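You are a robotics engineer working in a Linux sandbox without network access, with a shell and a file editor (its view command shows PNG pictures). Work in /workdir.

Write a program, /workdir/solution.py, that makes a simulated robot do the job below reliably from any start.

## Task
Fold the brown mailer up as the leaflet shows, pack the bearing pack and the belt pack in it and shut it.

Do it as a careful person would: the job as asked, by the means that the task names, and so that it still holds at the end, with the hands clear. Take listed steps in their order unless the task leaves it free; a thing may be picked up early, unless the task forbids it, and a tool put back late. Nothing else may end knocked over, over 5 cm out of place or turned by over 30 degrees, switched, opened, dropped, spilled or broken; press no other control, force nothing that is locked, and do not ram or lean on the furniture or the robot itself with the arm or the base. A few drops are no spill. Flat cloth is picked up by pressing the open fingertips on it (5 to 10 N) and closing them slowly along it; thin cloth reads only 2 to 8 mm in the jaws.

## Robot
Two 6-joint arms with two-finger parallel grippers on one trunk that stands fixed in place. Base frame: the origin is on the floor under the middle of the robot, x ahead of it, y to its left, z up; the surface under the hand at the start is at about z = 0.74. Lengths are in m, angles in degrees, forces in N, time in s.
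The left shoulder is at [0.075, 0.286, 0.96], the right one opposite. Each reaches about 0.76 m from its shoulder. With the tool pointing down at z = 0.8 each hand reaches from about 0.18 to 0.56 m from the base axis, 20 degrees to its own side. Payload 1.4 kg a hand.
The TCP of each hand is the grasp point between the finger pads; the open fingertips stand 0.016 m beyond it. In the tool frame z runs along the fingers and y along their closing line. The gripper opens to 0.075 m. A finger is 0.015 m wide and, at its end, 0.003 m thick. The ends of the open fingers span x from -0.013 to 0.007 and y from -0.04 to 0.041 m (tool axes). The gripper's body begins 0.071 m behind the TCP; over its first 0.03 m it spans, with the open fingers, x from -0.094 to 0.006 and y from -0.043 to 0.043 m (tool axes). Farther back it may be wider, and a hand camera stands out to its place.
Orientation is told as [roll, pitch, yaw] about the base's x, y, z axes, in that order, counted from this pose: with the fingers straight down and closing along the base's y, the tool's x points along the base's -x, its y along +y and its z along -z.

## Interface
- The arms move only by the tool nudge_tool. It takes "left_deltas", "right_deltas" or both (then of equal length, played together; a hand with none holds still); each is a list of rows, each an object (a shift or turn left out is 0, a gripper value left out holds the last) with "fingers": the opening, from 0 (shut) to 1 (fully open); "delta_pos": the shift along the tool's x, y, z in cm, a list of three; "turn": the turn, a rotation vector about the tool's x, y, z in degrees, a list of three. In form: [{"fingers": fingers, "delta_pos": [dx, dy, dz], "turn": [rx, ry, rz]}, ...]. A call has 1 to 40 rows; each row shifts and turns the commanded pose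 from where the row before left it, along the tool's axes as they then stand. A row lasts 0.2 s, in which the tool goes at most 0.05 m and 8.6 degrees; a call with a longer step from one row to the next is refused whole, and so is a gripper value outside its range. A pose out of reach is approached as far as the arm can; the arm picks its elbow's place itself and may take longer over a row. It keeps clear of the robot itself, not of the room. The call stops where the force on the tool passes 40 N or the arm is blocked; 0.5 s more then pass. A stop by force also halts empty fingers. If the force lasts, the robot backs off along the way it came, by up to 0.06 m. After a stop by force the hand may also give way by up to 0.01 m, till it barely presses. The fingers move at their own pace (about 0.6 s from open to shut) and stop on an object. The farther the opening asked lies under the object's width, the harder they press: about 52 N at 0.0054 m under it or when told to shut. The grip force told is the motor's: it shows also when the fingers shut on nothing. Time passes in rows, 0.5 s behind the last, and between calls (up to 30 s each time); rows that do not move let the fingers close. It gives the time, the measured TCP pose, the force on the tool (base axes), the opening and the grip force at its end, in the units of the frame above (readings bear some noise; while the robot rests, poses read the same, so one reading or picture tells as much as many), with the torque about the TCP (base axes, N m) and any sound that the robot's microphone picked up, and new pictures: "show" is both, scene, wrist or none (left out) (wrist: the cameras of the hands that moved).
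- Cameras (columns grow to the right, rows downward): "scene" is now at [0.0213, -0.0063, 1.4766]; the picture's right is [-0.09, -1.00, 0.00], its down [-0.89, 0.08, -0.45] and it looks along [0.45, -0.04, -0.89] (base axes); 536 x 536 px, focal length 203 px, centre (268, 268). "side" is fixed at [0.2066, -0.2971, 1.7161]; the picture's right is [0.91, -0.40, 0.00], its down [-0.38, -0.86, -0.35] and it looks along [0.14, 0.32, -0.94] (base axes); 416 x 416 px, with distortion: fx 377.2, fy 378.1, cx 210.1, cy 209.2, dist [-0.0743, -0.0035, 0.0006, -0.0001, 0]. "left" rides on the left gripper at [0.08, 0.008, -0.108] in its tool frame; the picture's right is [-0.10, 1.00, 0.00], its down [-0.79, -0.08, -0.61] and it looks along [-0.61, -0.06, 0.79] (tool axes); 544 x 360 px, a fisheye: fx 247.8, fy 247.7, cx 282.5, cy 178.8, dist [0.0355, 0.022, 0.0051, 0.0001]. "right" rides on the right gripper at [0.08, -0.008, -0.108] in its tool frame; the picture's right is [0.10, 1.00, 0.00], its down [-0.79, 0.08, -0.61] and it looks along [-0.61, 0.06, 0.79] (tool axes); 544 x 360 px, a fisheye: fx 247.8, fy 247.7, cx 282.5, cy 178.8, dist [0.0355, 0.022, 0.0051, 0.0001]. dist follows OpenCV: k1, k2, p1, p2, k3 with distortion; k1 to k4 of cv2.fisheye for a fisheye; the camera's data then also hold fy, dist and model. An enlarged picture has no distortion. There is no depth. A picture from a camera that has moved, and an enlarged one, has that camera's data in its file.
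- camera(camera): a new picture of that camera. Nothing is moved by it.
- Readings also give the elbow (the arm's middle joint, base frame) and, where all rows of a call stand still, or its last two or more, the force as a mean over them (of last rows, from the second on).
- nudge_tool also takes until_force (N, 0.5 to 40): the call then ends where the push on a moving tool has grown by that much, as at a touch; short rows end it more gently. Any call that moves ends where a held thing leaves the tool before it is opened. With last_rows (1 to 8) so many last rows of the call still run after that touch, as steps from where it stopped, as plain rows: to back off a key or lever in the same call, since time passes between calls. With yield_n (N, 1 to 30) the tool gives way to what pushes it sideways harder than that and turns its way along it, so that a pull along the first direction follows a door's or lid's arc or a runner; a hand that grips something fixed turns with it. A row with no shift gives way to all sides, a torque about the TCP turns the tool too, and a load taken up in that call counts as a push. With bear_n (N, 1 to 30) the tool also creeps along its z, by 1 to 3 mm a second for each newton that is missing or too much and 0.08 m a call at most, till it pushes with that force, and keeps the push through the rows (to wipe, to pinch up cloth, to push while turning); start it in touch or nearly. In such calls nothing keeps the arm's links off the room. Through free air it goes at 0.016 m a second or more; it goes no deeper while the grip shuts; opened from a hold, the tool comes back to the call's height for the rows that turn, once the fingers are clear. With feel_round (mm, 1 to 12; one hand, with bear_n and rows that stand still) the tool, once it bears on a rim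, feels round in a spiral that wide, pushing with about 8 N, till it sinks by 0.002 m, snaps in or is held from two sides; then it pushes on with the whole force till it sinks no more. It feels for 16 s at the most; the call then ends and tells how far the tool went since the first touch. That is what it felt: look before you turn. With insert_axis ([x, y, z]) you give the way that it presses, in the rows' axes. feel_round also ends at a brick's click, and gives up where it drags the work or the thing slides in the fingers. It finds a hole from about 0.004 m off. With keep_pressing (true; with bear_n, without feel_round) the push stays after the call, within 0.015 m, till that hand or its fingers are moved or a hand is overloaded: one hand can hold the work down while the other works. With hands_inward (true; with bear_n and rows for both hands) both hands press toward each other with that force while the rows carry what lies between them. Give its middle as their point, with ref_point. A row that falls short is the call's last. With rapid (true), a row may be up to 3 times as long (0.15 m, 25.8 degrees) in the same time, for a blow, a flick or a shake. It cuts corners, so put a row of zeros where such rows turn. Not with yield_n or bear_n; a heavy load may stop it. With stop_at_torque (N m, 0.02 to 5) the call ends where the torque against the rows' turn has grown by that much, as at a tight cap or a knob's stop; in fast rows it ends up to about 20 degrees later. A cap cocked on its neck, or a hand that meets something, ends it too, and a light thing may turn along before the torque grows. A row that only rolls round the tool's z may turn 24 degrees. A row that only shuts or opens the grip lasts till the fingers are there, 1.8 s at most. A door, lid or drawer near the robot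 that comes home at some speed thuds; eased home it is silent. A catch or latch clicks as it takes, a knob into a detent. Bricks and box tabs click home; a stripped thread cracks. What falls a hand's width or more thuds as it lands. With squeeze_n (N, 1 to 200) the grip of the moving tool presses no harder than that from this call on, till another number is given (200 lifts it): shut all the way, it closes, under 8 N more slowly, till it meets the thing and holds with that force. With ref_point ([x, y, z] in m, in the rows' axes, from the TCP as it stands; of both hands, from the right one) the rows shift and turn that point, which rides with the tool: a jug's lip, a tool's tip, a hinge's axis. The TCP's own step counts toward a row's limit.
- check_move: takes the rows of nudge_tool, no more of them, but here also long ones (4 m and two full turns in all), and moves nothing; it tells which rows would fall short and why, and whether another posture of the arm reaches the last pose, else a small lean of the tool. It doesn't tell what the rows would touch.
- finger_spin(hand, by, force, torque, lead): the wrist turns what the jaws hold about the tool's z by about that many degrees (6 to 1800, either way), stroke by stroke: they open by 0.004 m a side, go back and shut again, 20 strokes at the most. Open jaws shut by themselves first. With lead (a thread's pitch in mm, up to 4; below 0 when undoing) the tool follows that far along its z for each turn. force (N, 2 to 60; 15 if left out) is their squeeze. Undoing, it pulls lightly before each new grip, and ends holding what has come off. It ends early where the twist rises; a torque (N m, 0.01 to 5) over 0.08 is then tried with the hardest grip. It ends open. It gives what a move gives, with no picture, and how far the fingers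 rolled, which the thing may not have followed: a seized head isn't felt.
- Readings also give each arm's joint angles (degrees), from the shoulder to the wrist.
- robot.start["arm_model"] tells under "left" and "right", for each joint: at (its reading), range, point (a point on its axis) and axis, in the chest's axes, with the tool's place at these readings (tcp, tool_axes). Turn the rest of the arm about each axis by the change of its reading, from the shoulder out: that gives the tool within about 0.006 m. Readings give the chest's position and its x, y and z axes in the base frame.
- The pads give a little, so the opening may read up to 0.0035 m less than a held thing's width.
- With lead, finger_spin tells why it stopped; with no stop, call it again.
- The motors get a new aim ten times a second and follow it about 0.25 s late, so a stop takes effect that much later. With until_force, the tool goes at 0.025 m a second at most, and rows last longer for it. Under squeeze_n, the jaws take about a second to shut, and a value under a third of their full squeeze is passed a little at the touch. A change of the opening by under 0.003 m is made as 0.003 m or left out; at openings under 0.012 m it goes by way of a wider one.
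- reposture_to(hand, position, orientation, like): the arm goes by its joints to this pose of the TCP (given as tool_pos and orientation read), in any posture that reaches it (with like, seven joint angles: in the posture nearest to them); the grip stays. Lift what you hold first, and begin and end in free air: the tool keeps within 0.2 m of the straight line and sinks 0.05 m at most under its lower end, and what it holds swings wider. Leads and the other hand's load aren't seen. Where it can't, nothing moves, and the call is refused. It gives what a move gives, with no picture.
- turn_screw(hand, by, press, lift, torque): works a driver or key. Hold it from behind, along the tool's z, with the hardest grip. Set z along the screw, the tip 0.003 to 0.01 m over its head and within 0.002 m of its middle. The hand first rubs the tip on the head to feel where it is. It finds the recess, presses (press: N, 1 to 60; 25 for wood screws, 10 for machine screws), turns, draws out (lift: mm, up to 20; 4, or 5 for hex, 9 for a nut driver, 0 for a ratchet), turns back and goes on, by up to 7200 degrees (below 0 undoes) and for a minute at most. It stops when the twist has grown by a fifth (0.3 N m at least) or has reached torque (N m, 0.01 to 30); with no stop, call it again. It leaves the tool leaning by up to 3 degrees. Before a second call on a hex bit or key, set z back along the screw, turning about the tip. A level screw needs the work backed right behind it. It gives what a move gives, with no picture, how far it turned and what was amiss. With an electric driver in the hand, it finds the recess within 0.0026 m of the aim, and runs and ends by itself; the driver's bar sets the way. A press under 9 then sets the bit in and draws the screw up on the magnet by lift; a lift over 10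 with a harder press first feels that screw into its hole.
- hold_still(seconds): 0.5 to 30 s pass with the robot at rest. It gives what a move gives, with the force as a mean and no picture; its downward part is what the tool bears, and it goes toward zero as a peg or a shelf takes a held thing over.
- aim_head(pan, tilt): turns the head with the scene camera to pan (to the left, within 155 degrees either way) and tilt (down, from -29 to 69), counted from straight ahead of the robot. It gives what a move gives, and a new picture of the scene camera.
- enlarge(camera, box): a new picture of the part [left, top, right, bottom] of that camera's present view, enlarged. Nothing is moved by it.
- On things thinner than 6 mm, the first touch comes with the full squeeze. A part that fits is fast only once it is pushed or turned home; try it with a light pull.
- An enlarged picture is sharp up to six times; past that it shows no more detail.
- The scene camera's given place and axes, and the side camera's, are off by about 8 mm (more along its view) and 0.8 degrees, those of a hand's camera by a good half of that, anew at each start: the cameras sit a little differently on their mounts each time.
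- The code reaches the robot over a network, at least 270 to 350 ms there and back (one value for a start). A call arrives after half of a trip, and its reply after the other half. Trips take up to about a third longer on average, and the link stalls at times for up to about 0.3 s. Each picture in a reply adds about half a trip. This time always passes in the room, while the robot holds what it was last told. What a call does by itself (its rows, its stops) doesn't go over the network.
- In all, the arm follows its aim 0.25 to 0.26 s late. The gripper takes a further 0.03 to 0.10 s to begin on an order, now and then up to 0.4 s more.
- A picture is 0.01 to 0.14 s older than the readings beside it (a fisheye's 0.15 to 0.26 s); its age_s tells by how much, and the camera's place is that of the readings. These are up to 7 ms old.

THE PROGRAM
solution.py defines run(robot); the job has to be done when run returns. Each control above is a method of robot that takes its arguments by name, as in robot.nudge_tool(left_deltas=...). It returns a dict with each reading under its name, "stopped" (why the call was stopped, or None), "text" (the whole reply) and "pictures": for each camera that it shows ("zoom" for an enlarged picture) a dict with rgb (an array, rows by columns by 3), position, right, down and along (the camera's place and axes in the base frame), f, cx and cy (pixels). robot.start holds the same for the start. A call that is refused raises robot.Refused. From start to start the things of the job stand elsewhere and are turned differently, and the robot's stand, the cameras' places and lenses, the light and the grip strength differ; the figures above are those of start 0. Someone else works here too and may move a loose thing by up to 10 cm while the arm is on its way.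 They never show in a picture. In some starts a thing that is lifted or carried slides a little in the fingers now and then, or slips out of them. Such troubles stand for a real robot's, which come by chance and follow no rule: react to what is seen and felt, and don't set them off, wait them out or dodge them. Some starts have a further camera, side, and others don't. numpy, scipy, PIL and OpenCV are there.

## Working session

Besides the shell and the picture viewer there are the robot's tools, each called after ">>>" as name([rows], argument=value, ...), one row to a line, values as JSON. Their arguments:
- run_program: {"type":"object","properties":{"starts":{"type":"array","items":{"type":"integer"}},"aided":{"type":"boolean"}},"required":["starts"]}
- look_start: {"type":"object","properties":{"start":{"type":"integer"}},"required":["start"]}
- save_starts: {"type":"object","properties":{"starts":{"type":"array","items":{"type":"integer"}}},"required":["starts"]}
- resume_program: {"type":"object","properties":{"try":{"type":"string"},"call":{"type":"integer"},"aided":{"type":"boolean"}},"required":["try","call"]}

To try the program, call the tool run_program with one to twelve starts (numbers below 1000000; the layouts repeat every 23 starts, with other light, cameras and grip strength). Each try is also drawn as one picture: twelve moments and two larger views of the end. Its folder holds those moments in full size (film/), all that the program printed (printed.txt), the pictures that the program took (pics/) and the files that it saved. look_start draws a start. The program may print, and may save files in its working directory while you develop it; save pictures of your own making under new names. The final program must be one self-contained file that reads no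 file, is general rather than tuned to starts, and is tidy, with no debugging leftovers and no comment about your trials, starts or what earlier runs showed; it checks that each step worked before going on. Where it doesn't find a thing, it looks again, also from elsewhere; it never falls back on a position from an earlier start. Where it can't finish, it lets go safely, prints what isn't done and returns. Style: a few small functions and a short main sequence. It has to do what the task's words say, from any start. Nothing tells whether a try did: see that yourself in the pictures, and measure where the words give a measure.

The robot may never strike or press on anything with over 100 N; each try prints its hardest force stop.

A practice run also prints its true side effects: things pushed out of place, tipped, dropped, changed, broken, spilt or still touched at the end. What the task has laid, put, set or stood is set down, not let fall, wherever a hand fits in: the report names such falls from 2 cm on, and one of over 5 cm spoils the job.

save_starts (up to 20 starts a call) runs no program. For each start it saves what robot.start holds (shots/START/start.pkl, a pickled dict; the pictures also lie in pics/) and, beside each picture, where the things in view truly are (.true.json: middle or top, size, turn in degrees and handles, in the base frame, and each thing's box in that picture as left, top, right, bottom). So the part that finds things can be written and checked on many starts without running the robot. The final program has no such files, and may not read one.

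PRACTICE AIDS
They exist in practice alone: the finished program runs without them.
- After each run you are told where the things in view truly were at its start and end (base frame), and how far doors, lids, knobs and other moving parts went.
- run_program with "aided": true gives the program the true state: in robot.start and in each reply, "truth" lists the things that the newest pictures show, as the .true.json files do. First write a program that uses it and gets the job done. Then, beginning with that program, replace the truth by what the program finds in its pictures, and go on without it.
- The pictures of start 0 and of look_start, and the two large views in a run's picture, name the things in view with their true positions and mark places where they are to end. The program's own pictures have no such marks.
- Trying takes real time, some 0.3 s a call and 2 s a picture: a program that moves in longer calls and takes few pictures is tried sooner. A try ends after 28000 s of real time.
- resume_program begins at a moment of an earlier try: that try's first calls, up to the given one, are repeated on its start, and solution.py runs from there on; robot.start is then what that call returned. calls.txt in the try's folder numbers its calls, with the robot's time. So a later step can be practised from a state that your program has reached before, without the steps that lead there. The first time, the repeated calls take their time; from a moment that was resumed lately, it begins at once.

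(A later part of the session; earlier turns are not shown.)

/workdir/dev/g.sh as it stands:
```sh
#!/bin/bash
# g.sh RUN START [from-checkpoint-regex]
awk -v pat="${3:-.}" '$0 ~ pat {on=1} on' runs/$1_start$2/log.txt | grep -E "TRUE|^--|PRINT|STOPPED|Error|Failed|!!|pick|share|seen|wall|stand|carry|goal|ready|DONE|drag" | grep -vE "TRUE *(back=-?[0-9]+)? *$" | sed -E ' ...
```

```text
truly, parts that move: brown mailer left wall top turns from 90 (shut) to 0 (open) degrees: 0 at the start, 0 to 98.4 on the way, 81.9 at the end; brown mailer left outer wall turns from 90 (shut) to 0 (open) degrees: -0 at the start, -0 to 89.8 on the way, 89.6 at the end; brown mailer left inner wall turns from 90 (shut) to 0 (open) degrees: 0 at the start, 0 to 107.4 on the way, 97.4 at the end; brown mailer left front ear turns from 90 (shut) to 0 (open) degrees: -0 at the start, -31.2 to 163.7 on the way, 89.5 at the end; brown mailer left back ear turns from 90 (shut) to 0 (open) degrees: 0 at the start, -40.3 to 152.3 on the way, 89.5 at the end; brown mailer right front ear turns from 90 (shut) to 0 (open) degrees: -0 at the start, -31.2 to 163.6 on the way, 89.5 at the end; brown mailer front wall turns from 90 (shut) to 0 (open) degrees: 0 at the start, 0 to 148.8 on the way, 89.2 at the end; brown mailer back wall turns from 90 (shut) to 0 (open) degrees: -0 at the start, -0 to 152.9 on the way, 91.1 at the end

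start 64: the program ran to its end; ended at 587 s after 198 calls; force stops 0; side effects: none; picture: runs/092_start64/film.png
truly, at the start (base frame, m): brown mailer middle [0.366, -0.065, 0.741], turned -76.0 degrees; bearing pack middle [0.406, 0.293, 0.748], turned -88.0 degrees; brown mailer inside top [0.37, -0.064, 0.743], turned -76.0 degrees; belt pack middle [0.432, -0.354, 0.748], turned -7.0 degrees; brown mailer left front ear middle [0.262, 0.02, 0.741], turned to -0.0 degrees (shut 90.0, open 0.0); brown mailer left wall top middle [0.33, 0.081, 0.741], turned to 0.0 degrees (shut 90.0, open 0.0); brown mailer right front ear middle [0.315, -0.189, 0.741], turned to -0.0 degrees (shut 90.0, open 0.0); brown mailer left inner wall middle [0.322, 0.111, 0.741], turned to 0.0 degrees (shut 90.0, open 0.0); brown mailer left outer wall middle [0.338, 0.049, 0.741], turned to -0.0 degrees (shut 90.0, open 0.0); brown mailer right wall top middle [0.403, -0.21, 0.741], turned to 0.0 degrees (shut 90.0, open 0.0); brown mailer right outer wall middle [0.395, -0.179, 0.741], turned to -0.0 degrees (shut 90.0, open 0.0); brown mailer right inner wall middle [0.411, -0.241, 0.741], turned to 0.0 degrees (shut 90.0, open 0.0); brown mailer left back ear middle [0.418, 0.06, 0.741], turned to 0.0 degrees (shut 90.0, open 0.0); brown mailer front wall middle [0.288, -0.084, 0.741], turned to 0.0 degrees (shut 90.0, open 0.0); brown mailer right back ear middle [0.47, -0.15, 0.741], turned to 0.0 degrees (shut 90.0, open 0.0); brown mailer back wall middle [0.446, -0.045, 0.741], turned to -0.0 degrees (shut 90.0, open 0.0)
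truly, at the end (base frame, m): brown mailer middle [0.385, 0.074, 0.741], turned -86.0 degrees; bearing pack middle [0.36, 0.399, 0.748], turned -50.0 degrees; brown mailer inside top [0.389, 0.074, 0.743], turned -86.0 degrees; belt pack middle [0.432, -0.354, 0.748], turned -7.0 degrees; brown mailer left front ear middle [0.311, 0.175, 0.767], turned to -23.3 degrees (shut 90.0, open 0.0); brown mailer left inner wall middle [0.372, 0.255, 0.742], turned to 0.1 degrees (shut 90.0, open 0.0); brown mailer left wall top middle [0.374, 0.223, 0.742], turned to -0.1 degrees (shut 90.0, open 0.0); brown mailer left lid wing middle [0.452, 0.177, 0.849], turned to -0.5 degrees (shut 90.0, open 0.0); brown mailer left outer wall middle [0.376, 0.191, 0.742], turned to 0.3 degrees (shut 90.0, open 0.0); silicone sock middle [0.323, 0.498, 0.75], turned -90.0 degrees; brown mailer left back ear middle [0.443, 0.185, 0.767], turned to -18.6 degrees (shut 90.0, open 0.0); brown mailer front wall middle [0.327, 0.07, 0.77], turned to 80.1 degrees (shut 90.0, open 0.0); brown mailer tuck flap middle [0.473, 0.08, 0.923], turned to -0.6 degrees (shut 90.0, open 0.0); brown mailer lid middle [0.459, 0.079, 0.848], turned to 2.1 degrees (shut 90.0, open 0.0); brown mailer right inner wall middle [0.398, -0.107, 0.742], turned to 0.6 degrees (shut 90.0, open 0.0); brown mailer back wall middle [0.443, 0.078, 0.77], turned to 77.4 degrees (shut 90.0, open 0.0)
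truly, parts that move: brown mailer left front ear turns from 90 (shut) to 0 (open) degrees: -0 at the start, -29.7 to 0.1 on the way, -23.3 at the end; brown mailer left wall top turns from 90 (shut) to 0 (open) degrees: 0 at the start, -0.1 to 0 on the way, -0.1 at the end; brown mailer right front ear turns from 90 (shut) to 0 (open) degrees: -0 at the start, -29.7 to 164.3 on the way, 95 at the end; brown mailer left inner wall turns from 90 (shut) to 0 (open) degrees: 0 at the start, 0 to 0.1 on the way, 0.1 at the end; brown mailer left outer wall turns from 90 (shut) to 0 (open) degrees: -0 at the start, -0 to 0.9 on the way, 0.3 at the end; brown mailer right wall top turns from 90 (shut) to 0 (open) degrees: 0 at the start, -0.7 to 0 on the way, -0.6 at the end; brown mailer right outer wall turns from 90 (shut) to 0 (open) degrees: -0 at the start, -0.1 to 0.3 on the way, 0.1 at the end; brown mailer right inner wall turns from 90 (shut) to 0 (open) degrees: 0 at the start, 0 to 0.9 on the way, 0.6 at the end
```

```bash
cd /workdir
for s in 46 48 53 56 61 66 67 54 55 62 63 64; do echo "=== $s $(grep -o 'checkpoint j[0-9]*' runs/092_start$s/log.txt | tail -1)"; grep -E "PRINT|Failed|Error|ALL DONE" runs/092_start$s/log.txt | grep -v "raise " | cut -c1-130 | uniq -c; done
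```

```text
=== 46 checkpoint j4
      1 PRINT lift the front wall: the result is not as it should be
      4 PRINT fold the back wall up: the result is not as it should be
      1 <run_path>.Failed: it did not work in four attempts
=== 48 checkpoint j15
      2 PRINT shut the lid: the result is not as it should be
      1 PRINT shut the lid: the mailer is not where, or not folded as, it should be
      2 <run_path>.Failed: the mailer is not where, or not folded as, it should be
=== 53 checkpoint j15
      1 PRINT make room: the belt pack is not in the hand
      4 PRINT shut the lid: the result is not as it should be
      1 <run_path>.Failed: it did not work in four attempts
=== 56 checkpoint j11
      1 PRINT fold the back wall up: a move was cut short: stopped in row 40 (right hand): the arm was blocked (hand on something outside)
      4 PRINT belt pack: the right hand cannot reach its work
      1 <run_path>.Failed: it did not work in four attempts
=== 61 checkpoint j4
      1 PRINT fold the back wall up: a move was cut short: stopped in row 9 (right hand): the arm was blocked (forearm on something outsid
      1 PRINT fold the back wall up: the right hand cannot reach its work
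      1 PRINT fold the back wall up: a move was cut short: stopped in row 11 (right hand): the arm was blocked (forearm on something outsi
      1 PRINT fold the back wall up: a move was cut short: stopped in row 9 (right hand): the arm was blocked; the commanded pose is now t
      1 <run_path>.Failed: it did not work in four attempts
=== 66 checkpoint j0
      4 PRINT crease the lid: a move was cut short: out of reach
      1 <run_path>.Failed: it did not work in four attempts
=== 67 checkpoint j8
      3 PRINT roll a side wall in: the result is not as it should be
      1 PRINT roll a side wall in: the right hand cannot reach its work
      1 <run_path>.Failed: it did not work in four attempts
=== 54 checkpoint j8
      3 PRINT roll a side wall in: the result is not as it should be
      1 PRINT roll a side wall in: a move was cut short: out of reach
      1 <run_path>.Failed: it did not work in four attempts
=== 55 checkpoint j14
      2 PRINT roll a side wall in: the result is not as it should be
      1 PRINT fold the wings: the left hand does not hold the card as it should
      1 <run_path>.Failed: the left hand does not hold the card as it should
      1 <run_path>.Failed: the mailer is not where, or not folded as, it should be
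=== 62 checkpoint j16
      1 PRINT fold the back wall up: a move was cut short: stopped in row 40 (right hand): the arm was blocked (hand on something outside)
      1 PRINT shut the lid: the result is not as it should be
      1 ALL DONE 361 1031s
=== 63 checkpoint j16
      1 PRINT roll a side wall in: the result is not as it should be
      1 ALL DONE 392 1083s
=== 64 checkpoint j5
      4 PRINT fold two ears in: the result is not as it should be
      1 <run_path>.Failed: it did not work in four attempts
```

```bash
cd /workdir; for s in 48 53 56 67 54 55 62 63; do echo "== $s"; awk '/-- roll a side/{on=1} /checkpoint j(9|11)/{on=0} on' runs/092_start$s/log.txt | awk '
/-- roll/{printf "\n  %s:", $8} /stand lid/{printf " S"} /click/{printf " CLICK"} /TRUE/{ s=""; for(i=1;i<=NF;i++) if($i ~ /^(back|front|rim.|inner.|wing.|lid)=/) s=s" "$i; gsub(/back=/,"b",s); gsub(/front=/,"f",s); gsub(/rim.=/,"r",s); gsub(/inner.=/,"i",s); gsub(/lid=/,"l",s); gsub(/ /,"",s); if (s!=p && s!="") printf " %s",s; p=s} /seen/{printf " |"}' | cut -c1-330 | head -6; echo; done
```

```text
== 48

  1: b72f90 | S b87 b85i42r96 CLICK r80 |
  -1: b88 | i36r98 CLICK i98r82 |

== 53

  1: b73f91 | S b90l-2 b86i41r98 CLICK r81 |
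  -1: b88 | i39r98 CLICK i95r85 |

== 56

  1: b76f91 | S b89l-2 b85i45r94 CLICK r81 |
  -1: b88 | b88i39r98 CLICK i98r81 |

== 67

  1: b71f91 | S b86 b81i71r68 b80i70r38 | S b85 b82 b82r42 b83i98r56 b80i70r42 | f80 |
  1: b79f90 | S b85 b83 b83i68r46 b83i94r60 b81i70r45 | S b85 b82 b82i66r47 b83i94r60 b82i70r46 | f80 |
  1: b80f90 | S b85 b83 b83r49 b83i92r61 b81i68r47 | S b85 b83 b83i67r49 b83i93r61 b82i105r74 | |
  1: b82f93i70r46 | S b85 b83i72r42 f80i70 |

== 54

  1: b74 | S b87 b80i75r64 b80i71r35 | S b86 b83 b83f90r38 b84i102r50 b82i71r38 | |
  1: b80f90 | S b86 b84 b84f89r41 b84i98r53 b82i71r41 | S b86 b83 b84i100r55 b82i71r41 | |
  1: b81f90 | S b86 b83 b83f89i69r45 b84i95r57 b82i71r44 | S b86 b83 b84i67r48 b84i95r63 b82i70r46 | |
  1: b81f90 | S b86 b84 f80i68r49 |

== 55

  1: b72 | S b87 b82i60r79 b82i103r76 | S b91 b90f89 b88i105r74 | |
  1: b86f92i66r45 | S b86 b84 b84f91 b84i90r60 b82i67r46 | S b86 b84 b84r44 b85i91r60 b82i68r46 | |
  1: b81 | S b86 b84f90 b84 b84i91r61 b82i107r72 | S b91 b90 CLICK b90i95r84 b90 i100r79 |
  -1: b88 | b88i35r99 CLICK i98r81 |

== 62

  1: b75f90 | S b90 b87i39r98 CLICK r82 |
  -1: b88 | b88i38r98 CLICK i95r85 |

== 63

  1: b73f90 | S b88 b82i60r78 b82i103r76 | S b91l-2 b90 b89 | |
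  1: b89l-1i104r75 | S b90 CLICK b90i97r82 b90 r80 |
  -1: b88 | b88i39r98 CLICK i98r82 |
```

```bash
cd /workdir; for s in 48 53 62 63 55; do echo "== $s"; W=120 dev/g.sh 092 $s 'checkpoint j13' | sed -E 's/TRUE \[[^]]*\]//; s/seen \[[^]]*\]/seen/; s/ tilt 0//; s/back=(89|90|91)//' | grep -vE "^ *\[[0-9]+\] *(-?[0-9.]+)? *$|left the tool|^ seen -?[0-9.]+ *$" | head -15 | tr '\n' ';' | cut -c1-900; echo; done; grep -h -o "tuck=[-0-9]*" runs/092_start48/log.txt | tr '\n' ' '
```

```text
== 48
-- fold the tuck flap fold_tuck 1 5; [338]  -1.0 tuck=46; seen -2.0 lid=3 tuck=43; seen -2.0 tuck=55;-- fold the wings fold_wings 1 13; [343]  -1.0  lid=4; [367]  -1.0 lid=24 tuck=35 wingL=104; seen -1.7 lid=24;-- shut the lid shut_lid -1 20; [370]  -3.0  wingR=103; [375]  -4.0  lid=75 tuck=46; [377]  -4.0  lid=87 tuck=34; [381]  -5.0  lid=52 tuck=38; seen -5.8 lid=106;PRINT shut the lid: the result is not as it should be;

== 53
-- fold the tuck flap fold_tuck 1 9; [332]  3.0 tuck=48; seen 2.9 lid=3 tuck=32; seen 2.9 tuck=55;-- fold the wings fold_wings -1 10; [337]  3.0  lid=2; [361]  3.0 tuck=33 wingL=103 wingR=104; seen 2.5 lid=24;-- shut the lid shut_lid -1 20; [364]  1.0  lid=24; [369]  0.0  lid=75 tuck=45; [371] TRUE  lid=87 tuck=35; [375]  -1.0  lid=51 tuck=37; seen -0.9 lid=100;PRINT shut the lid: the result is not as it should be;

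== 62
-- fold the tuck flap fold_tuck 1 6; [298]  2.0 tuck=48; seen 2.4 lid=4 tuck=30; seen 2.4 tuck=55;-- fold the wings fold_wings -1 5; [303]  2.0  lid=4; [327]  2.0 lid=27 tuck=40 wingL=103; seen 3.0 lid=28;-- shut the lid shut_lid -1 20; [330]  1.0  wingR=103; [335]  0.0  lid=70 tuck=103; [337]  0.0  front=89 lid=91 tuck=88; seen 0.6 lid=47 tuck=30;PRINT shut the lid: the result is not as it should be;-- shut the lid shut_lid -1 20;

== 63
-- fold the tuck flap fold_tuck 1 6; [339]  2.0 lid=2 tuck=49; seen 1.6 lid=3 tuck=30; seen 1.6 tuck=55; goal [383.5 37. 741.5] 10 2; carry;-- fold the wings fold_wings -1 11; [375]  11.0 lid=24 tuck=37 wingL=103; seen 10.8 lid=25;-- shut the lid shut_lid -1 16; [378]  9.0  wingR=103; [383] TRUE  lid=71 tuck=102; [385]  9.0  front=89 lid=92 tuck=88; seen 8.8 lid=111;ALL DONE 392 1083s;

== 55
 goal [432.4 -74.4 743.4] 1 3; carry;-- fold the tuck flap fold_tuck -1 12; [432]  2.0 lid=2 tuck=49; seen 2.3 lid=4 tuck=32; seen 2.3 tuck=55;-- fold the wings fold_wings 1 9; [437]  2.0  lid=4;PRINT fold the wings: the left hand does not hold the card as it should; [458]  5.0  lid=1 tuck=37 wingL=101 wingR=103;STOPPED 2); raise Failed(f'the {self.arm.name} hand does not hold the card as it should');<run_path>.Failed: the left hand does not hold the card as it should; raise Failed('the mailer is not where, or not folded as, it should be');<run_path>.Failed: the mailer is not where, or not folded as, it should be;

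tuck=1 tuck=46 tuck=43 tuck=55 tuck=35 tuck=46 tuck=34 tuck=38 tuck=35 tuck=38 tuck=24 tuck=-22 tuck=-16 tuck=-39 tuck=-37 
```

```bash
cd /workdir; for s in 48 53 62 63; do echo "== $s"; awk '/-- shut the lid/{on++} on==1' runs/092_start$s/log.txt | grep -E "aim|seen|TRUE" | sed -n 3,10p | cut -c1-110; done; for s in 48 62; do awk '/-- fold the tuck/{on=1} /-- fold the wings/{on=0} on' runs/092_start$s/log.txt | grep aim | sed -n 6,16p | cut -c1-100; done; cat dev/pic.py | head -20
```

```text
== 48
  [370] TRUE [0.384, 0.047, 0.741] -3.0 tilt 0 back=90 wingR=103
  [371] TRUE back=90
  seen [386.4  42.2 743.6] -3.6 
372 1015s l aim [ 12.   4. 199.] err [ 0.2 -1.3 -1.7] F [-6. -6. -2.] o 46.2 
374 1032s l aim [ 12. -37.  79.] err [-1.1 -0.1 -2.3] F [-3. -7.  1.] o 50.3 
374 1032s r aim [ 8. 68. 36.] err [ 2.8  0.3 -5.6] F [-2.  4. -4.] o 49.6 
  [375] TRUE [0.389, 0.048, 0.741] -4.0 tilt 0 back=91 lid=75 tuck=46
376 1035s l aim [ 12. -48.  59.] err [-1.1  4.8  3.3] F [ 2.  0. 13.] o 64.3 
== 53
  [364] TRUE [0.398, 0.038, 0.741] 1.0 tilt 0 back=90 lid=24
  [365] TRUE back=90
  seen [394.7  36.4 741.6] 0.9 
366 986s l aim [ 12.   5. 200.] err [ 3.  -3.  -0.9] F [-5. -5. -2.] o 46.5 
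368 1004s l aim [ 12. -37.  79.] err [-1.9 -1.5 -1.9] F [-4. -5.  2.] o 50.4 
368 1004s r aim [ 9. 68. 36.] err [ 3.6 -0.2 -9.2] F [-0.  2. -3.] o 49.8 
  [369] TRUE [0.403, 0.039, 0.741] 0.0 tilt 0 back=91 lid=75 tuck=45
370 1006s l aim [ 12. -48.  59.] err [-1.6  3.7  4. ] F [ 1. -1. 11.] o 64.4 
== 62
  [330] TRUE [0.379, 0.04, 0.741] 1.0 tilt 0 back=90 wingR=103
  [331] TRUE back=90
  seen [383.   41.2 742.4] 1.4 
332 948s l aim [ 12.  -5. 195.] err [-1.3  1.3 -1.5] F [-6. -4. -2.] o 45.5 
334 965s l aim [ 12. -37.  79.] err [-0.6  5.4  1.7] F [-5. -7.  1.] o 49.9 
334 965s r aim [ 8. 68. 36.] err [ 2.2 -3.6 -9.5] F [-1.  5. -4.] o 49.5 
  [335] TRUE [0.379, 0.04, 0.741] 0.0 tilt 0 back=90 lid=70 tuck=103
336 968s l aim [ 12. -48.  59.] err [-0.7  4.7 -0.4] F [1. 1. 9.] o 64.0 
== 63
  [378] TRUE [0.364, 0.049, 0.741] 9.0 tilt 0 back=90 wingR=103
  [379] TRUE back=90
  seen [368.5  51.7 741.5] 9.1 
380 1052s l aim [ 12.   2. 198.] err [-0.2 -0.2 -2. ] F [-5. -3. -2.] o 46.5 
382 1068s l aim [ 12. -37.  79.] err [-0.5  4.1  2. ] F [-5. -6.  3.] o 50.5 
382 1068s r aim [ 9. 67. 36.] err [ 1.5 -3.9 -7.3] F [-1.  8. -3.] o 49.5 
  [383] TRUE back=90 lid=71 tuck=102
384 1070s l aim [ 12. -48.  59.] err [-1.   5.2 -0.4] F [0. 1. 8.] o 64.4 
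328 862s r aim [ 42.  78. 180.] err [ 2.5  1.6 -1.5] F [3. 2. 3.] o 2.0 g 52
329 868s r aim [ 42.  62. 178.] err [ 4.   4.5 -1.5] F [-0.  0. -5.] o 2.0 g 52
330 871s r aim [101.  56. 188.] err [ 0.8  0.  -3.6] F [-2.  7. -3.] o 30.1 
331 874s l aim [-55.  53. 107.] err [-2.5 -3.4 -8.1] F [-2.  6.  4.] o 2.0 g 52
332 878s r aim [ 42.  39. 213.] err [-0.1 -0.6 -1.8] F [1. 0. 4.] o 42.2 
333 882s r aim [ 42.  40. 206.] err [ 0.7 -5.3  0.3] F [-1. -0. -5.] o 42.2 
333 882s l aim [-55.  53. 107.] err [-2.6 -2.5 -6.5] F [-2.  4.  0.] o 2.0 g 52
334 884s r aim [ 96.  39. 217.] err [ 1.5 -0.1 -3.7] F [-2. -1. -4.] o 42.2 
336 892s l aim [-145.   24.  137.] err [-1.1 -0.6 -3.4] F [ 0.  1. -3.] o 75.0 
288 791s r aim [ 42.  78. 180.] err [ 4.1  2.2 -7.8] F [ 4. 10.  0.] o 2.2 g 51
289 798s r aim [ 42.  62. 178.] err [ 7.4  5.6 -9.8] F [ 0. -1.  0.] o 2.2 g 51
290 801s r aim [101.  56. 188.] err [-0.9 -1.5 -6.4] F [-2.  7. -1.] o 30.1 
291 804s l aim [-54.  52. 107.] err [-1.5 -3.6 -4.8] F [-1.  6.  3.] o 2.2 g 51
292 808s r aim [ 42.  39. 213.] err [ 1.2  1.1 -0.6] F [3. 2. 4.] o 42.0 
293 813s r aim [ 42.  40. 206.] err [ 1.2 -2.8 -3.4] F [ 0. -0. -5.] o 42.0 
293 813s l aim [-54.  52. 107.] err [-1.7 -2.2 -2.9] F [-2.  6. -2.] o 2.2 g 51
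294 815s r aim [ 96.  39. 217.] err [ 1.2 -0.4 -8. ] F [-2.  1. -3.] o 42.0 
296 824s l aim [-145.   24.  137.] err [ 0.4  2.2 -2. ] F [ 2.  0. -4.] o 74.8 
"""python3 dev/pic.py RUN c1,c2,..|a-b [cols w] : zoom pictures by call number -> /tmp/a.png"""
import sys,glob,os,numpy as np
from PIL import Image,ImageDraw
def bycall(run,kind='zoom'):
    d=glob.glob(f'/workdir/runs/{run}*')[0]
    calls=[int(l.split()[0].strip(':')) for l in open(d+'/calls.txt') if 'enlarge' in l]; pics=sorted(glob.glob(d+'/pics/*_zoom.png'))
    return dict(zip(calls[-len(pics):],pics))
if __name__=='__main__':
    items=[]; args=sys.argv[1:]
    while args and not (args[0].isdigit() and len(args[0])==1):
        m=bycall(args[0])
        for part in args[1].split(','):
            a,_,b=part.partition('-'); items+=[(f'{args[0][-2:]}:{n}',f) for n,f in m.items() if int(a)<=n<=int(b or a)]
        args=args[2:]
    cols=int(args[0]) if args else 3; w=int(args[1]) if len(args)>1 else 480
    W=Image.new('RGB',(cols*w,w*-(-len(items)//cols)))
    for k,(n,f) in enumerate(items):
        i=Image.open(f).convert('RGB'); i=i.resize((w,int(i.height*w/i.width)),Image.LANCZOS)
        a=np.array(i)/255.; i=Image.fromarray((np.clip(a*1.25,0,1)**0.75*255).astype('uint8'))
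        ImageDraw.Draw(i).text((3,3),n,fill=(255,255,0)); W.paste(i,((k%cols)*w,k//cols*w))
```

```bash
cd /workdir; awk '/-- fold the wings/{on=1} on' runs/092_start55/log.txt | grep -E "aim" | sed -n 5,22p | cut -c1-100 | tail -12; echo; W=130 dev/g.sh 092 64 'checkpoint j5' | head -12;  echo; W=130 dev/g.sh 092 46 'checkpoint j1 ' | sed -E 's/seen \[[^]]*\]/seen/' | head -30
```

```text
444 1173s l aim [-54.  51. 107.] err [ 4.6 -5.3  3. ] F [ 0. -1.  3.] o 2.2 g 52
445 1174s r aim [ 54.  50. 107.] err [-8.6 -8.3 -3.5] F [-4. -6.  6.] o 7.0 g 52
446 1178s l aim [-144.   21.  138.] err [-0.2 -3.  -4.5] F [ 1. -4. -3.] o 74.9 
447 1180s l aim [-155.   50.  127.] err [ 0.2 -3.4 -3.4] F [ 0. -8. -0.] o 49.9 
448 1183s l aim [-104.   51.  107.] err [ 2.5 -5.  -1.1] F [-2.  2.  4.] o 2.2 g 52
450 1194s l aim [-95.  31. 106.] err [ 3.4 -4.3 -3.6] F [ 5.  4. -5.] o 2.2 g 52
451 1197s l aim [-132.  -12.  126.] err [ 0.9 -2.5 -4.5] F [ 4.  4. -3.] o 30.0 
452 1201s l aim [-129.   46.  107.] err [ 2.6 -0.9 -1.8] F [-1.  2.  3.] o 42.0 
453 1206s l aim [-54.  51. 107.] err [ 1.1 -1.9  1.8] F [-1. -2.  4.] o 3.8 g 52
453 1206s r aim [ 54.  50. 107.] err [-2.2 -4.5 -2.3] F [-1. -4.  1.] o 7.2 g 52
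454 1211s r aim [184.  46. 150.] err [  9.   22.2 -20.3] F [ -7. -10.  -0.] o 47.0 
455 1214s l aim [-183.   47.  159.] err [ 0.6 -0.7 -5.8] F [ 1. -1. -4.] o 43.7 

-- fold two ears in fold_ears 1 13
 [128] TRUE [0.398, 0.073, 0.742] 2.0 tilt 0 back=85 front=91
 seen [395.3 80.7 742.3] 2.6 lid=9 back=84
 stand lid up 84 9
 [133] TRUE back=87 lid=2
 [146] TRUE [0.398, 0.073, 0.741] 2.0 tilt 0 front=80 tuck=-1
 seen [395.4 80.9 742.3] 2.6 lid=2 back=80 front=80 frontER=86 backER=15
PRINT fold two ears in: the result is not as it should be
-- fold two ears in fold_ears 1 12
 [150] TRUE [0.395, 0.073, 0.742] 3.0 tilt 0 back=79 front=91 backER=16 frontER=86
 seen [392.1 81. 742.3] 3.7 lid=2 back=79
 [163] TRUE [0.395, 0.073, 0.741] 3.0 tilt 0 front=80

-- raise the back wall raise_back_wall -1 7
 [87] TRUE [0.341, 0.033, 0.741] 38.0 tilt 0 back=23 lid=12 tuck=1
 seen 37.7 lid=17 back=18
-- lift the front wall lift_front_wall 1 7
 [92] TRUE [0.344, 0.037, 0.757] 38.0 tilt 16 back=16
 [94] TRUE [0.345, 0.037, 0.758] 38.0 tilt 17 back=17
 [96] TRUE [0.343, 0.035, 0.741] 39.0 tilt 0 back=18 front=22 lid=11
 [98] TRUE back=18 front=36
 [102] TRUE back=18 front=17
 [106] TRUE [0.343, 0.035, 0.742] 39.0 tilt 0 back=18
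 seen 39.1 lid=12 front=16
PRINT lift the front wall: the result is not as it should be
-- lift the front wall lift_front_wall 1 8
 [111] TRUE [0.346, 0.037, 0.757] 40.0 tilt 17 back=16
 [115] TRUE [0.345, 0.036, 0.741] 40.0 tilt 0 back=17 front=32
 [117] TRUE back=17 front=58
 [119] TRUE back=17 front=43
 [121] TRUE back=17 front=31
 [125] TRUE [0.345, 0.035, 0.742] 40.0 tilt 0 back=17
 seen 39.9 front=29
-- fold the front wall up fold_front_wall 1 8
 [135] TRUE [0.346, 0.035, 0.742] 40.0 tilt 0 back=18 front=81 frontEL=-30 frontER=-30
 seen 40.0 front=81
 goal [399.5 71. 743.5] 0 12
 carry
 [142] TRUE [0.396, 0.073, 0.742] 0.0 tilt 0 
 seen -0.0 lid=-2 back=27
-- fold the back wall up fold_back_wall -1 10
 [148] TRUE [0.391, 0.074, 0.742] 2.0 tilt 1 front=72 lid=136 tuck=-69 frontEL=-17 innerR=1 outerL=1 outerR=-2 wingL=-3 wingR=-3
 [150] TRUE [0.39, 0.075, 0.742] 2.0 tilt 0 backER=-1 frontER=-26 wingL=1 wingR=-1
```

```bash
cd /workdir; wc -l src/*.py; cat src/10_base.py src/20_arm.py
```

```text
  182 src/10_base.py
  164 src/20_arm.py
  268 src/30_vision.py
  233 src/40_cell.py
  130 src/45_table.py
  106 src/47_plan.py
   58 src/50_setup.py
  105 src/60_fold.py
  150 src/62_sides.py
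  133 src/65_lid.py
  181 src/70_packs.py
   68 src/80_jobs.py
 1778 total
"""Folds the brown mailer as its leaflet shows, packs the two packs and shuts the lid.

Lengths are in mm, angles in degrees, forces in N.  The box frame has its origin on the table under the
middle of the box's floor, X to the box's right, Y toward its lid and Z up.  A side is +1 (right) or -1 (left).
"""
import copy
import re
from collections import namedtuple
from contextlib import suppress

import cv2
import numpy as np
from scipy.ndimage import map_coordinates
from scipy.optimize import least_squares
from scipy.spatial.transform import Rotation

X, Y, Z = np.eye(3)
RIGHT, LEFT = 1, -1
SIDES = (RIGHT, LEFT)


class Failed(Exception):
    """A step that could not be done."""


def vec(*values):
    return np.array(values, float)


def unit(v):
    return v / np.maximum(np.linalg.norm(v, axis=-1, keepdims=True), 1e-9)


def dot(a, b):
    return (a * b).sum(-1)


def spin(rotation_vector):
    return cv2.Rodrigues(np.radians(np.asarray(rotation_vector, float)))[0]


def spin_of(matrix):
    return Rotation.from_matrix(matrix).as_rotvec(degrees=True)


def sin(angle):
    return np.sin(np.radians(angle))


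def cos(angle):
    return np.cos(np.radians(angle))


def bearing(x, y):
    return np.degrees(np.arctan2(y, x))


def wrap(angle):
    return (angle + 180) % 360 - 180


# ---------------------------------------------------------------- the mailer

CARD = 3.0
Panel = namedtuple('Panel', 'parent hinge axis outline')


def blank_panels():
    """The die line.  A panel is named by its kind, and by its side too if it comes in a pair."""
    def whole(half):
        return np.array(half + [(-x, y) for x, y in half[::-1]], float)

    def strip(x0, y0, x1, y1):
        return [(x0, -y0), (x1, -y1), (x1, y1), (x0, y0)]

    ear = [(85, 54.5), (129.5, 55), (133.4, 58.5), (133, 90.6), (110, 106.5), (85, 107.5)]
    wing = [(77, 113), (82, 113), (89, 116), (103, 126), (115.5, 140), (125.8, 156), (125.7, 188.5), (77, 205.7)]
    inner = [(153.1, 49.5), (208, 46.5), (208, 37), (210.6, 35.5), (210.6, 18.5), (208, 17)]
    panels = {
        'floor': Panel(None, 0 * X, X, whole([(88.2, -52.5), (88.2, 52.5)])),
        'front': Panel('floor', -52.5 * Y, -X, whole([(85, -52.5), (85, -110), (10.5, -110), (7.5, -102.5), (1, -99.5)])),
        'back': Panel('floor', 52.5 * Y, X, whole([(85, 52.5), (85, 110.5)])),
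        'lid': Panel('back', 110.5 * Y, X, whole([(77, 110.5), (77, 212.2)])),
        'tuck': Panel('lid', 212.2 * Y, X, whole([(72.5, 212.2), (72.5, 243), (70, 253), (62, 262), (52, 264.5)]))}
    for side in SIDES:
        for kind, parent, hinge, outline in (
                ('front ear', 'front', 85, [(x, -y) for x, y in ear]),
                ('back ear', 'back', 85, ear),
                ('wing', 'lid', 77, wing),
                ('outer', 'floor', 88.2, strip(88.2, 53.5, 146.3, 53.5)),
                ('rim', ('outer', side), 146.3, strip(146.3, 49.5, 153.1, 49.5)),
                ('inner', ('rim', side), 153.1, inner + [(x, -y) for x, y in inner[::-1]])):
            panels[kind, side] = Panel(parent, side * hinge * X, -side * Y, np.array(outline) * (side, 1.0))
    return panels


def border(outline, spacing=4):
    """Points along an outline and the outward normal at each."""
    turning = np.sign(cv2.contourArea(outline.astype('float32'), True))
    points, normals = [], []
    for a, b in zip(outline, np.roll(outline, -1, 0)):
        count = int(np.linalg.norm(b - a) / spacing)
        points += [[*(a + (b - a) * (i + 0.5) / count), 0] for i in range(count)]
        normals += [turning * unit(vec(b[1] - a[1], a[0] - b[0], 0))] * count
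    return np.array(points), np.array(normals)


def stencil(outline):
    mask = np.zeros((1200, 1200), 'uint8')
    return cv2.fillPoly(mask, [np.round(outline * 2 + 600).astype('int32')], 1).astype(bool)


def within(name, points):
    """Which points of the die line's plane lie on a panel."""
    u, v = np.clip(points[:, :2] * 2 + 600.5, 0, 1199).astype(int).T
    return STENCILS[name][v, u]


PANELS = blank_panels()
BORDERS = {name: border(panel.outline) for name, panel in PANELS.items()}
STENCILS = {name: stencil(panel.outline) for name, panel in PANELS.items()}
IS_CUT = np.concatenate([~np.any([within(other, points + 0.9 * normals) for other in PANELS if other != name], 0)
                         for name, (points, normals) in BORDERS.items()])
LATCHED = {'front': 90, 'back': 90, 'front ear': 90, 'back ear': 90, 'outer': 90, 'rim': 81, 'inner': 99}
RESTING = {'wing': 103, 'tuck': 55}     # where the lid's flaps stay once they are folded
MIDDLE = vec(0, 45, 0)                  # the flat blank's centre of mass


class Box:
    """Where the mailer lies, the direction of its Y, and how far each crease is folded."""

    def __init__(self, origin, heading, folds=None):
        self.origin, self.heading, self.folds = np.array(origin, float), heading, dict(folds or {})
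        self.axes = spin((heading - 90) * Z)

    def point(self, local):
        return self.origin + np.asarray(local) @ self.axes.T

    def local(self, point):
        return (np.asarray(point) - self.origin) @ self.axes

    def changed(self, shift=(0, 0, 0), folds=None):
        """A copy, shifted by x, y and a turn, with some folds replaced."""
        return Box(self.origin + (*shift[:2], 0), self.heading + shift[2], {**self.folds, **(folds or {})})

    def is_settled(self, name):
        """Whether a crease's angle is known for good: it is held by a side wall's tabs, or is that of a folded flap of the lid."""
        kind, sides = (name, SIDES) if isinstance(name, str) else (name[0], name[1:])
        if kind in RESTING:
            return self.folds.get(name) == RESTING[kind]
        return kind in LATCHED and any(self.folds.get(('inner', side)) == LATCHED['inner'] for side in sides)

    def frames(self):
        """For each panel, the map from the die line to its mid-plane in the base frame."""
        frames = {None: (self.axes, self.origin + CARD / 2 * Z)}
        for name, panel in PANELS.items():
            axes, origin = frames[panel.parent]
            fold = spin(panel.axis * self.folds.get(name, 0))
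            frames[name] = axes @ fold, origin + axes @ (panel.hinge - fold @ panel.hinge)
        del frames[None]
        return frames

    def edges(self):
        """Points on all panels' borders, their outward normals and their panels' normals."""
        parts = [(BORDERS[name][0] @ axes.T + origin, BORDERS[name][1] @ axes.T, np.tile(axes[:, 2], (len(BORDERS[name][0]), 1)))
                 for name, (axes, origin) in self.frames().items()]
        return [np.vstack(part) for part in zip(*parts)]

    def middle(self):
        """About where the centre of mass lies, in the box frame."""
        return MIDDLE * (1 + 2 * cos(self.folds.get('back', 0))) / 3

    def first_hit(self, eye, points):
        """At what share of the way from the eye to each point the card is met (inf for never)."""
        nearest = np.full(len(points), np.inf)
        for name, (axes, origin) in self.frames().items():
            start, rays = (eye - origin) @ axes, (points - eye) @ axes
            share = -start[2] / (rays[:, 2] + 1e-9)
            nearest = np.where(within(name, start + rays * share[:, None]) & (share > 0), np.minimum(nearest, share), nearest)
        return nearest


# ---------------------------------------------------------------- the arms

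LIMITS = vec([-148, 173], [-88, 118], [2, 175], [-88, 88], [2, 178], [-118, 118])
UPPER_ARM, FOREARM, FOREARM_BEND, WRIST, HAND, HAND_OFFSET, TIP = 264, 252.3, 13.76, 74, 182.3, 44, 16
MOTOR_GIVE = np.degrees(0.001 / vec(60, 60, 50, 10, 10, 10))    # degrees per N mm; this shows in the readings
WRIST_GIVE = vec(0, 0, 0, 0.0012, 0.0012, 0.0012)               # degrees per N mm; this does not
FRICTION_LAG = vec(0.28, 0.3, 0.28, 0.7, 0.75, 0.75)            # by which an unloaded joint trails its command
LOAD_FRICTION = 0.12
WEIGHTS = vec(0, 26, 20, 9.8, 9.8, 9.8)                         # what each joint carries, reckoned at the hand
BACKLASH = 0.1
TRUNK_CORNER = vec(140, 0, 855)                                 # the upper edge of its front
POINTING_DOWN = np.diag([-1.0, 1.0, -1.0])
NO_FORCE = np.zeros(3)
Way = namedtuple('Way', 'tip tool force grip', defaults=(NO_FORCE, None))


def tool(sail=0, back=0, out=0):
    """The right hand's axes in the box frame.  The fingers' slanted edge (the sail) first points along Y;
    the hand then leans back toward -Y and out toward X, and the whole is turned about Z by `sail`."""
    return spin(sail * Z) @ spin(out * Y) @ spin(back * X) @ spin(90 * Z) @ POINTING_DOWN


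class Arm:
    """Kinematics of one arm, with its errors of build, and the pose that it was last told."""

    def __init__(self, side):
        self.side, self.name = side, 'right' if side == RIGHT else 'left'
        self.shoulder = vec(60, -300 * side, 960)
        self.errors = np.zeros((6, 3))      # six joint zeros, base shift and turn, camera shift and turn
        self.friction, self.going, self.turning_point = FRICTION_LAG.copy(), np.zeros(6), np.zeros(6)
        self.as_read = self.joints = self.opening = self.command = self.aim = None

    def forward(self, q):
        """The fingertips' nominal place, the tool's axes, and the joints' torques for a force at a point.  Takes arrays too."""
        swing, lift, elbow, bend, yaw, roll = np.moveaxis(q, -1, 0)[..., None]
        out, across = cos(swing) * X + self.side * sin(swing) * Y, cos(swing) * Y - self.side * sin(swing) * X
        upper_arm, forearm, along, ahead = (sin(angle) * out + cos(angle) * Z for angle in (
            lift, lift + elbow - FOREARM_BEND, lift + elbow + bend, lift + elbow + bend + 90))
        joints = np.cumsum([self.shoulder + 0 * out, 20 * out, UPPER_ARM * upper_arm, FOREARM * forearm, WRIST * along, 0 * out], 0)
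        yaw, roll = self.side * (yaw - 90), self.side * roll
        unrolled, tool_z = cos(yaw) * across + sin(yaw) * along, cos(yaw) * along - sin(yaw) * across
        tool_x, tool_y = cos(roll) * ahead + sin(roll) * unrolled, cos(roll) * unrolled - sin(roll) * ahead
        joint_axes = np.array([self.side * Z + 0 * out, across, across, across, self.side * ahead, self.side * tool_z])
        return (joints[-1] + HAND * tool_z + HAND_OFFSET * tool_x, np.stack([tool_x, tool_y, tool_z], -1),
                lambda force, point: np.moveaxis(dot(np.cross(joint_axes, point - joints), force), 0, -1))

    def inverse(self, tip, axes):
        """The joint angles for a pose, or for an array of poses."""
        tool_x, tool_y, tool_z = np.moveaxis(axes, -1, 0)
        wrist = tip - HAND * tool_z - HAND_OFFSET * tool_x - self.shoulder
        out = unit(wrist * (1, 1, 0))
        pitch = bearing(tool_z[..., 2], dot(tool_z, out)) % 360
        yaw = np.degrees(np.arcsin(np.clip(dot(tool_z, np.cross(Z, out)), -1, 1)))
        unrolled = cos(pitch)[..., None] * out - sin(pitch)[..., None] * Z
        roll = bearing(dot(unrolled, tool_x), -dot(unrolled, tool_y))
        r, z = dot(wrist, out) - 20 - WRIST * sin(pitch), wrist[..., 2] - WRIST * cos(pitch)
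        elbow = np.degrees(np.arccos(np.clip((r * r + z * z - UPPER_ARM ** 2 - FOREARM ** 2) / (2 * UPPER_ARM * FOREARM), -1, 1)))
        lift = bearing(z, r) - bearing(UPPER_ARM + FOREARM * cos(elbow), FOREARM * sin(elbow))
        elbow += FOREARM_BEND
        return np.stack([self.side * bearing(out[..., 0], out[..., 1]), lift, elbow, pitch - lift - elbow,
                         90 - self.side * yaw, self.side * roll], -1)

    def torques(self, q, force=NO_FORCE):
        """The joints' torques from the arm's weight, and for a push of the fingertips."""
        tip, axes, torques = self.forward(q)
        return WEIGHTS * torques(-Z, tip - axes @ vec(35, 0, 140)), torques(force, tip)

    def give(self, q, force):
        """By how much the soft joints give under a push of the fingertips."""
        return (MOTOR_GIVE + WRIST_GIVE) * self.torques(q, force)[1]

    def sag(self, q):
        return WRIST_GIVE * self.torques(q)[0]

    def lag(self, q, force=NO_FORCE):
        weight, push = self.torques(q, force)
        return self.friction + LOAD_FRICTION * MOTOR_GIVE * abs(weight - push)

    def pose(self, q=None, errors=None):
        """Where the fingertips and the tool truly are at these joint readings."""
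        q, errors = self.joints if q is None else q, self.errors if errors is None else errors
        tip, axes, _ = self.forward(q + errors[:2].ravel() + self.sag(q))
        tilt = spin(errors[3])
        return self.shoulder + errors[2] + tilt @ (tip - self.shoulder), tilt @ axes

    def solve(self, way):
        tilt = spin(-self.errors[3])
        q = self.inverse(self.shoulder + tilt @ (way.tip - self.shoulder - self.errors[2]), tilt @ way.tool)
        return q - self.errors[:2].ravel() - self.sag(q)

    def outline(self, way, q):
        """Outermost points of the hand, its camera and the wrist."""
        width = 37 + (self.opening if way.grip is None else way.grip) / 2
        points = [way.tip + way.tool @ vec(*point) for point in (
            (0, 0, 0), (-81, width, -86), (-81, -width, -86), (6, width, -86), (6, -width, -86), (100, 0, -128), (-HAND_OFFSET, 0, -HAND))]
        pitch = q[..., 1:4].sum(-1, keepdims=True)
        return np.array(points + [points[-1] - WRIST * (sin(pitch) * unit((points[-1] - self.shoulder) * (1, 1, 0)) + cos(pitch) * Z)])

    def from_trunk(self, tip, axes, grip):
        """How far the hand keeps from the trunk, as the robot reckons it."""
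        width = 12 + (self.opening if grip is None else grip) / 2
        balls = vec([101, 0, -146, 24], [-86, width, -79, 41], [-86, -width, -79, 41], [-20, 17, -69, 73], [-20, -17, -69, 73],
                    [-47, 0, -137, 58], [-HAND_OFFSET, 0, -HAND, 52])
        x, _, z = np.moveaxis((tip - TRUNK_CORNER)[..., None] + axes @ balls[:, :3].T, -2, 0)
        return np.min(np.where(z > 0, np.hypot(np.maximum(x, 0), z), x) - balls[:, 3], -1)

    def margin(self, way):
        """What the arm has to spare at a pose: degrees to a joint's limit, or steps of 3 mm to its full stretch or the trunk."""
        q = self.inverse(way.tip, way.tool)
        told = self.forward(q + self.give(q, way.force)) if np.any(way.force) else way
        stretch = (UPPER_ARM + FOREARM) * (cos(6) - cos((q[..., 2] - FOREARM_BEND) / 2))
        return np.min([np.minimum(q - LIMITS[:, 0], LIMITS[:, 1] - q).min(-1), stretch / 3, self.from_trunk(*told[:2], way.grip) / 3], 0)

    def read(self, reading):
        axes = Rotation.from_euler('xyz', reading[self.name + '_orientation'], degrees=True).as_matrix() @ POINTING_DOWN
        self.as_read = 1000 * vec(*reading[self.name + '_tool_pos']) + TIP * axes[:, 2], axes
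        self.joints = self.inverse(*self.as_read) - BACKLASH * self.going
        self.opening = 1000 * reading[self.name + '_opening']

    def steps(self, ways, pace):
        """The poses, one for each row, on straight lines through the ways."""
        steps, last = [], self.aim
        for way in ways:
            turn, swing = spin_of(last.tool.T @ way.tool), abs(self.inverse(*way[:2]) - self.inverse(*last[:2]))[:5].max()
            count = int(np.ceil(max(max(np.linalg.norm(way.tip - last.tip), 4.5 * swing) / pace, np.linalg.norm(turn) / 7,
                                    np.linalg.norm(way.force - last.force) / 4, 1)))
            steps += [Way(last.tip + (way.tip - last.tip) * share, last.tool @ spin(turn * share),
                          last.force + (way.force - last.force) * share, way.grip)
                      for share in np.arange(1, count + 1) / count]
            last = way
        return steps

    def glide(self, way):
        """The poses, one for each row, on a straight line in joint space."""
        start, end = self.solve(self.aim), self.solve(way)
        poses = [self.pose(start + (end - start) * share) for share in np.linspace(0, 1, 9)]
        count = 1 + int(8 * max(max(np.linalg.norm(b[0] - a[0]) / 44, np.linalg.norm(spin_of(a[1].T @ b[1])) / 7.8)
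                                for a, b in zip(poses, poses[1:])))
        return [Way(*self.pose(start + (end - start) * i / count), grip=way.grip) for i in range(1, count)] + [way]

    def rows(self, steps):
        """Rows for the steps, each with the state after it.  The command leads each joint by its friction
        and by what the soft joint gives under the step's force."""
        rows, (point, axes), going, turning_point = [], self.command, self.going, self.turning_point
        for step in steps:
            q = self.solve(step)
            moving = (abs(q - turning_point) > 0.3) | ((q - turning_point) * going > 0)
            going, turning_point = np.where(moving, np.sign(q - turning_point), going), np.where(moving, q, turning_point)
            told = q + going * self.lag(q, step.force) + self.give(q, step.force)
            tip, new_axes, _ = self.forward(np.clip(told, LIMITS[:, 0] + 1, LIMITS[:, 1] - 1))
            shift, turn = (tip - TIP * new_axes[:, 2] - point) @ axes, spin_of(axes.T @ new_axes)
            share = 1 / max(1, np.linalg.norm(shift) / 49, np.linalg.norm(turn) / 8.5)
            point, axes = point + axes @ shift * share, axes @ spin(turn * share)
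            row = {'delta_pos': list(shift * share / 10), 'turn': list(turn * share)}
            rows.append((row if step.grip is None else {**row, 'fingers': step.grip / 75}, ((point, axes), step, going, turning_point)))
        return rows

    def learn_lag(self, travel):
        """After a move through free air, notes how far the joints that moved have stayed behind."""
        point, axes = self.command
        behind = self.inverse(point + TIP * axes[:, 2], axes) - self.joints
        self.friction += 0.3 * np.clip(behind * self.going - self.lag(self.joints), -0.5, 0.5) * (travel * self.going > 1.5)
```

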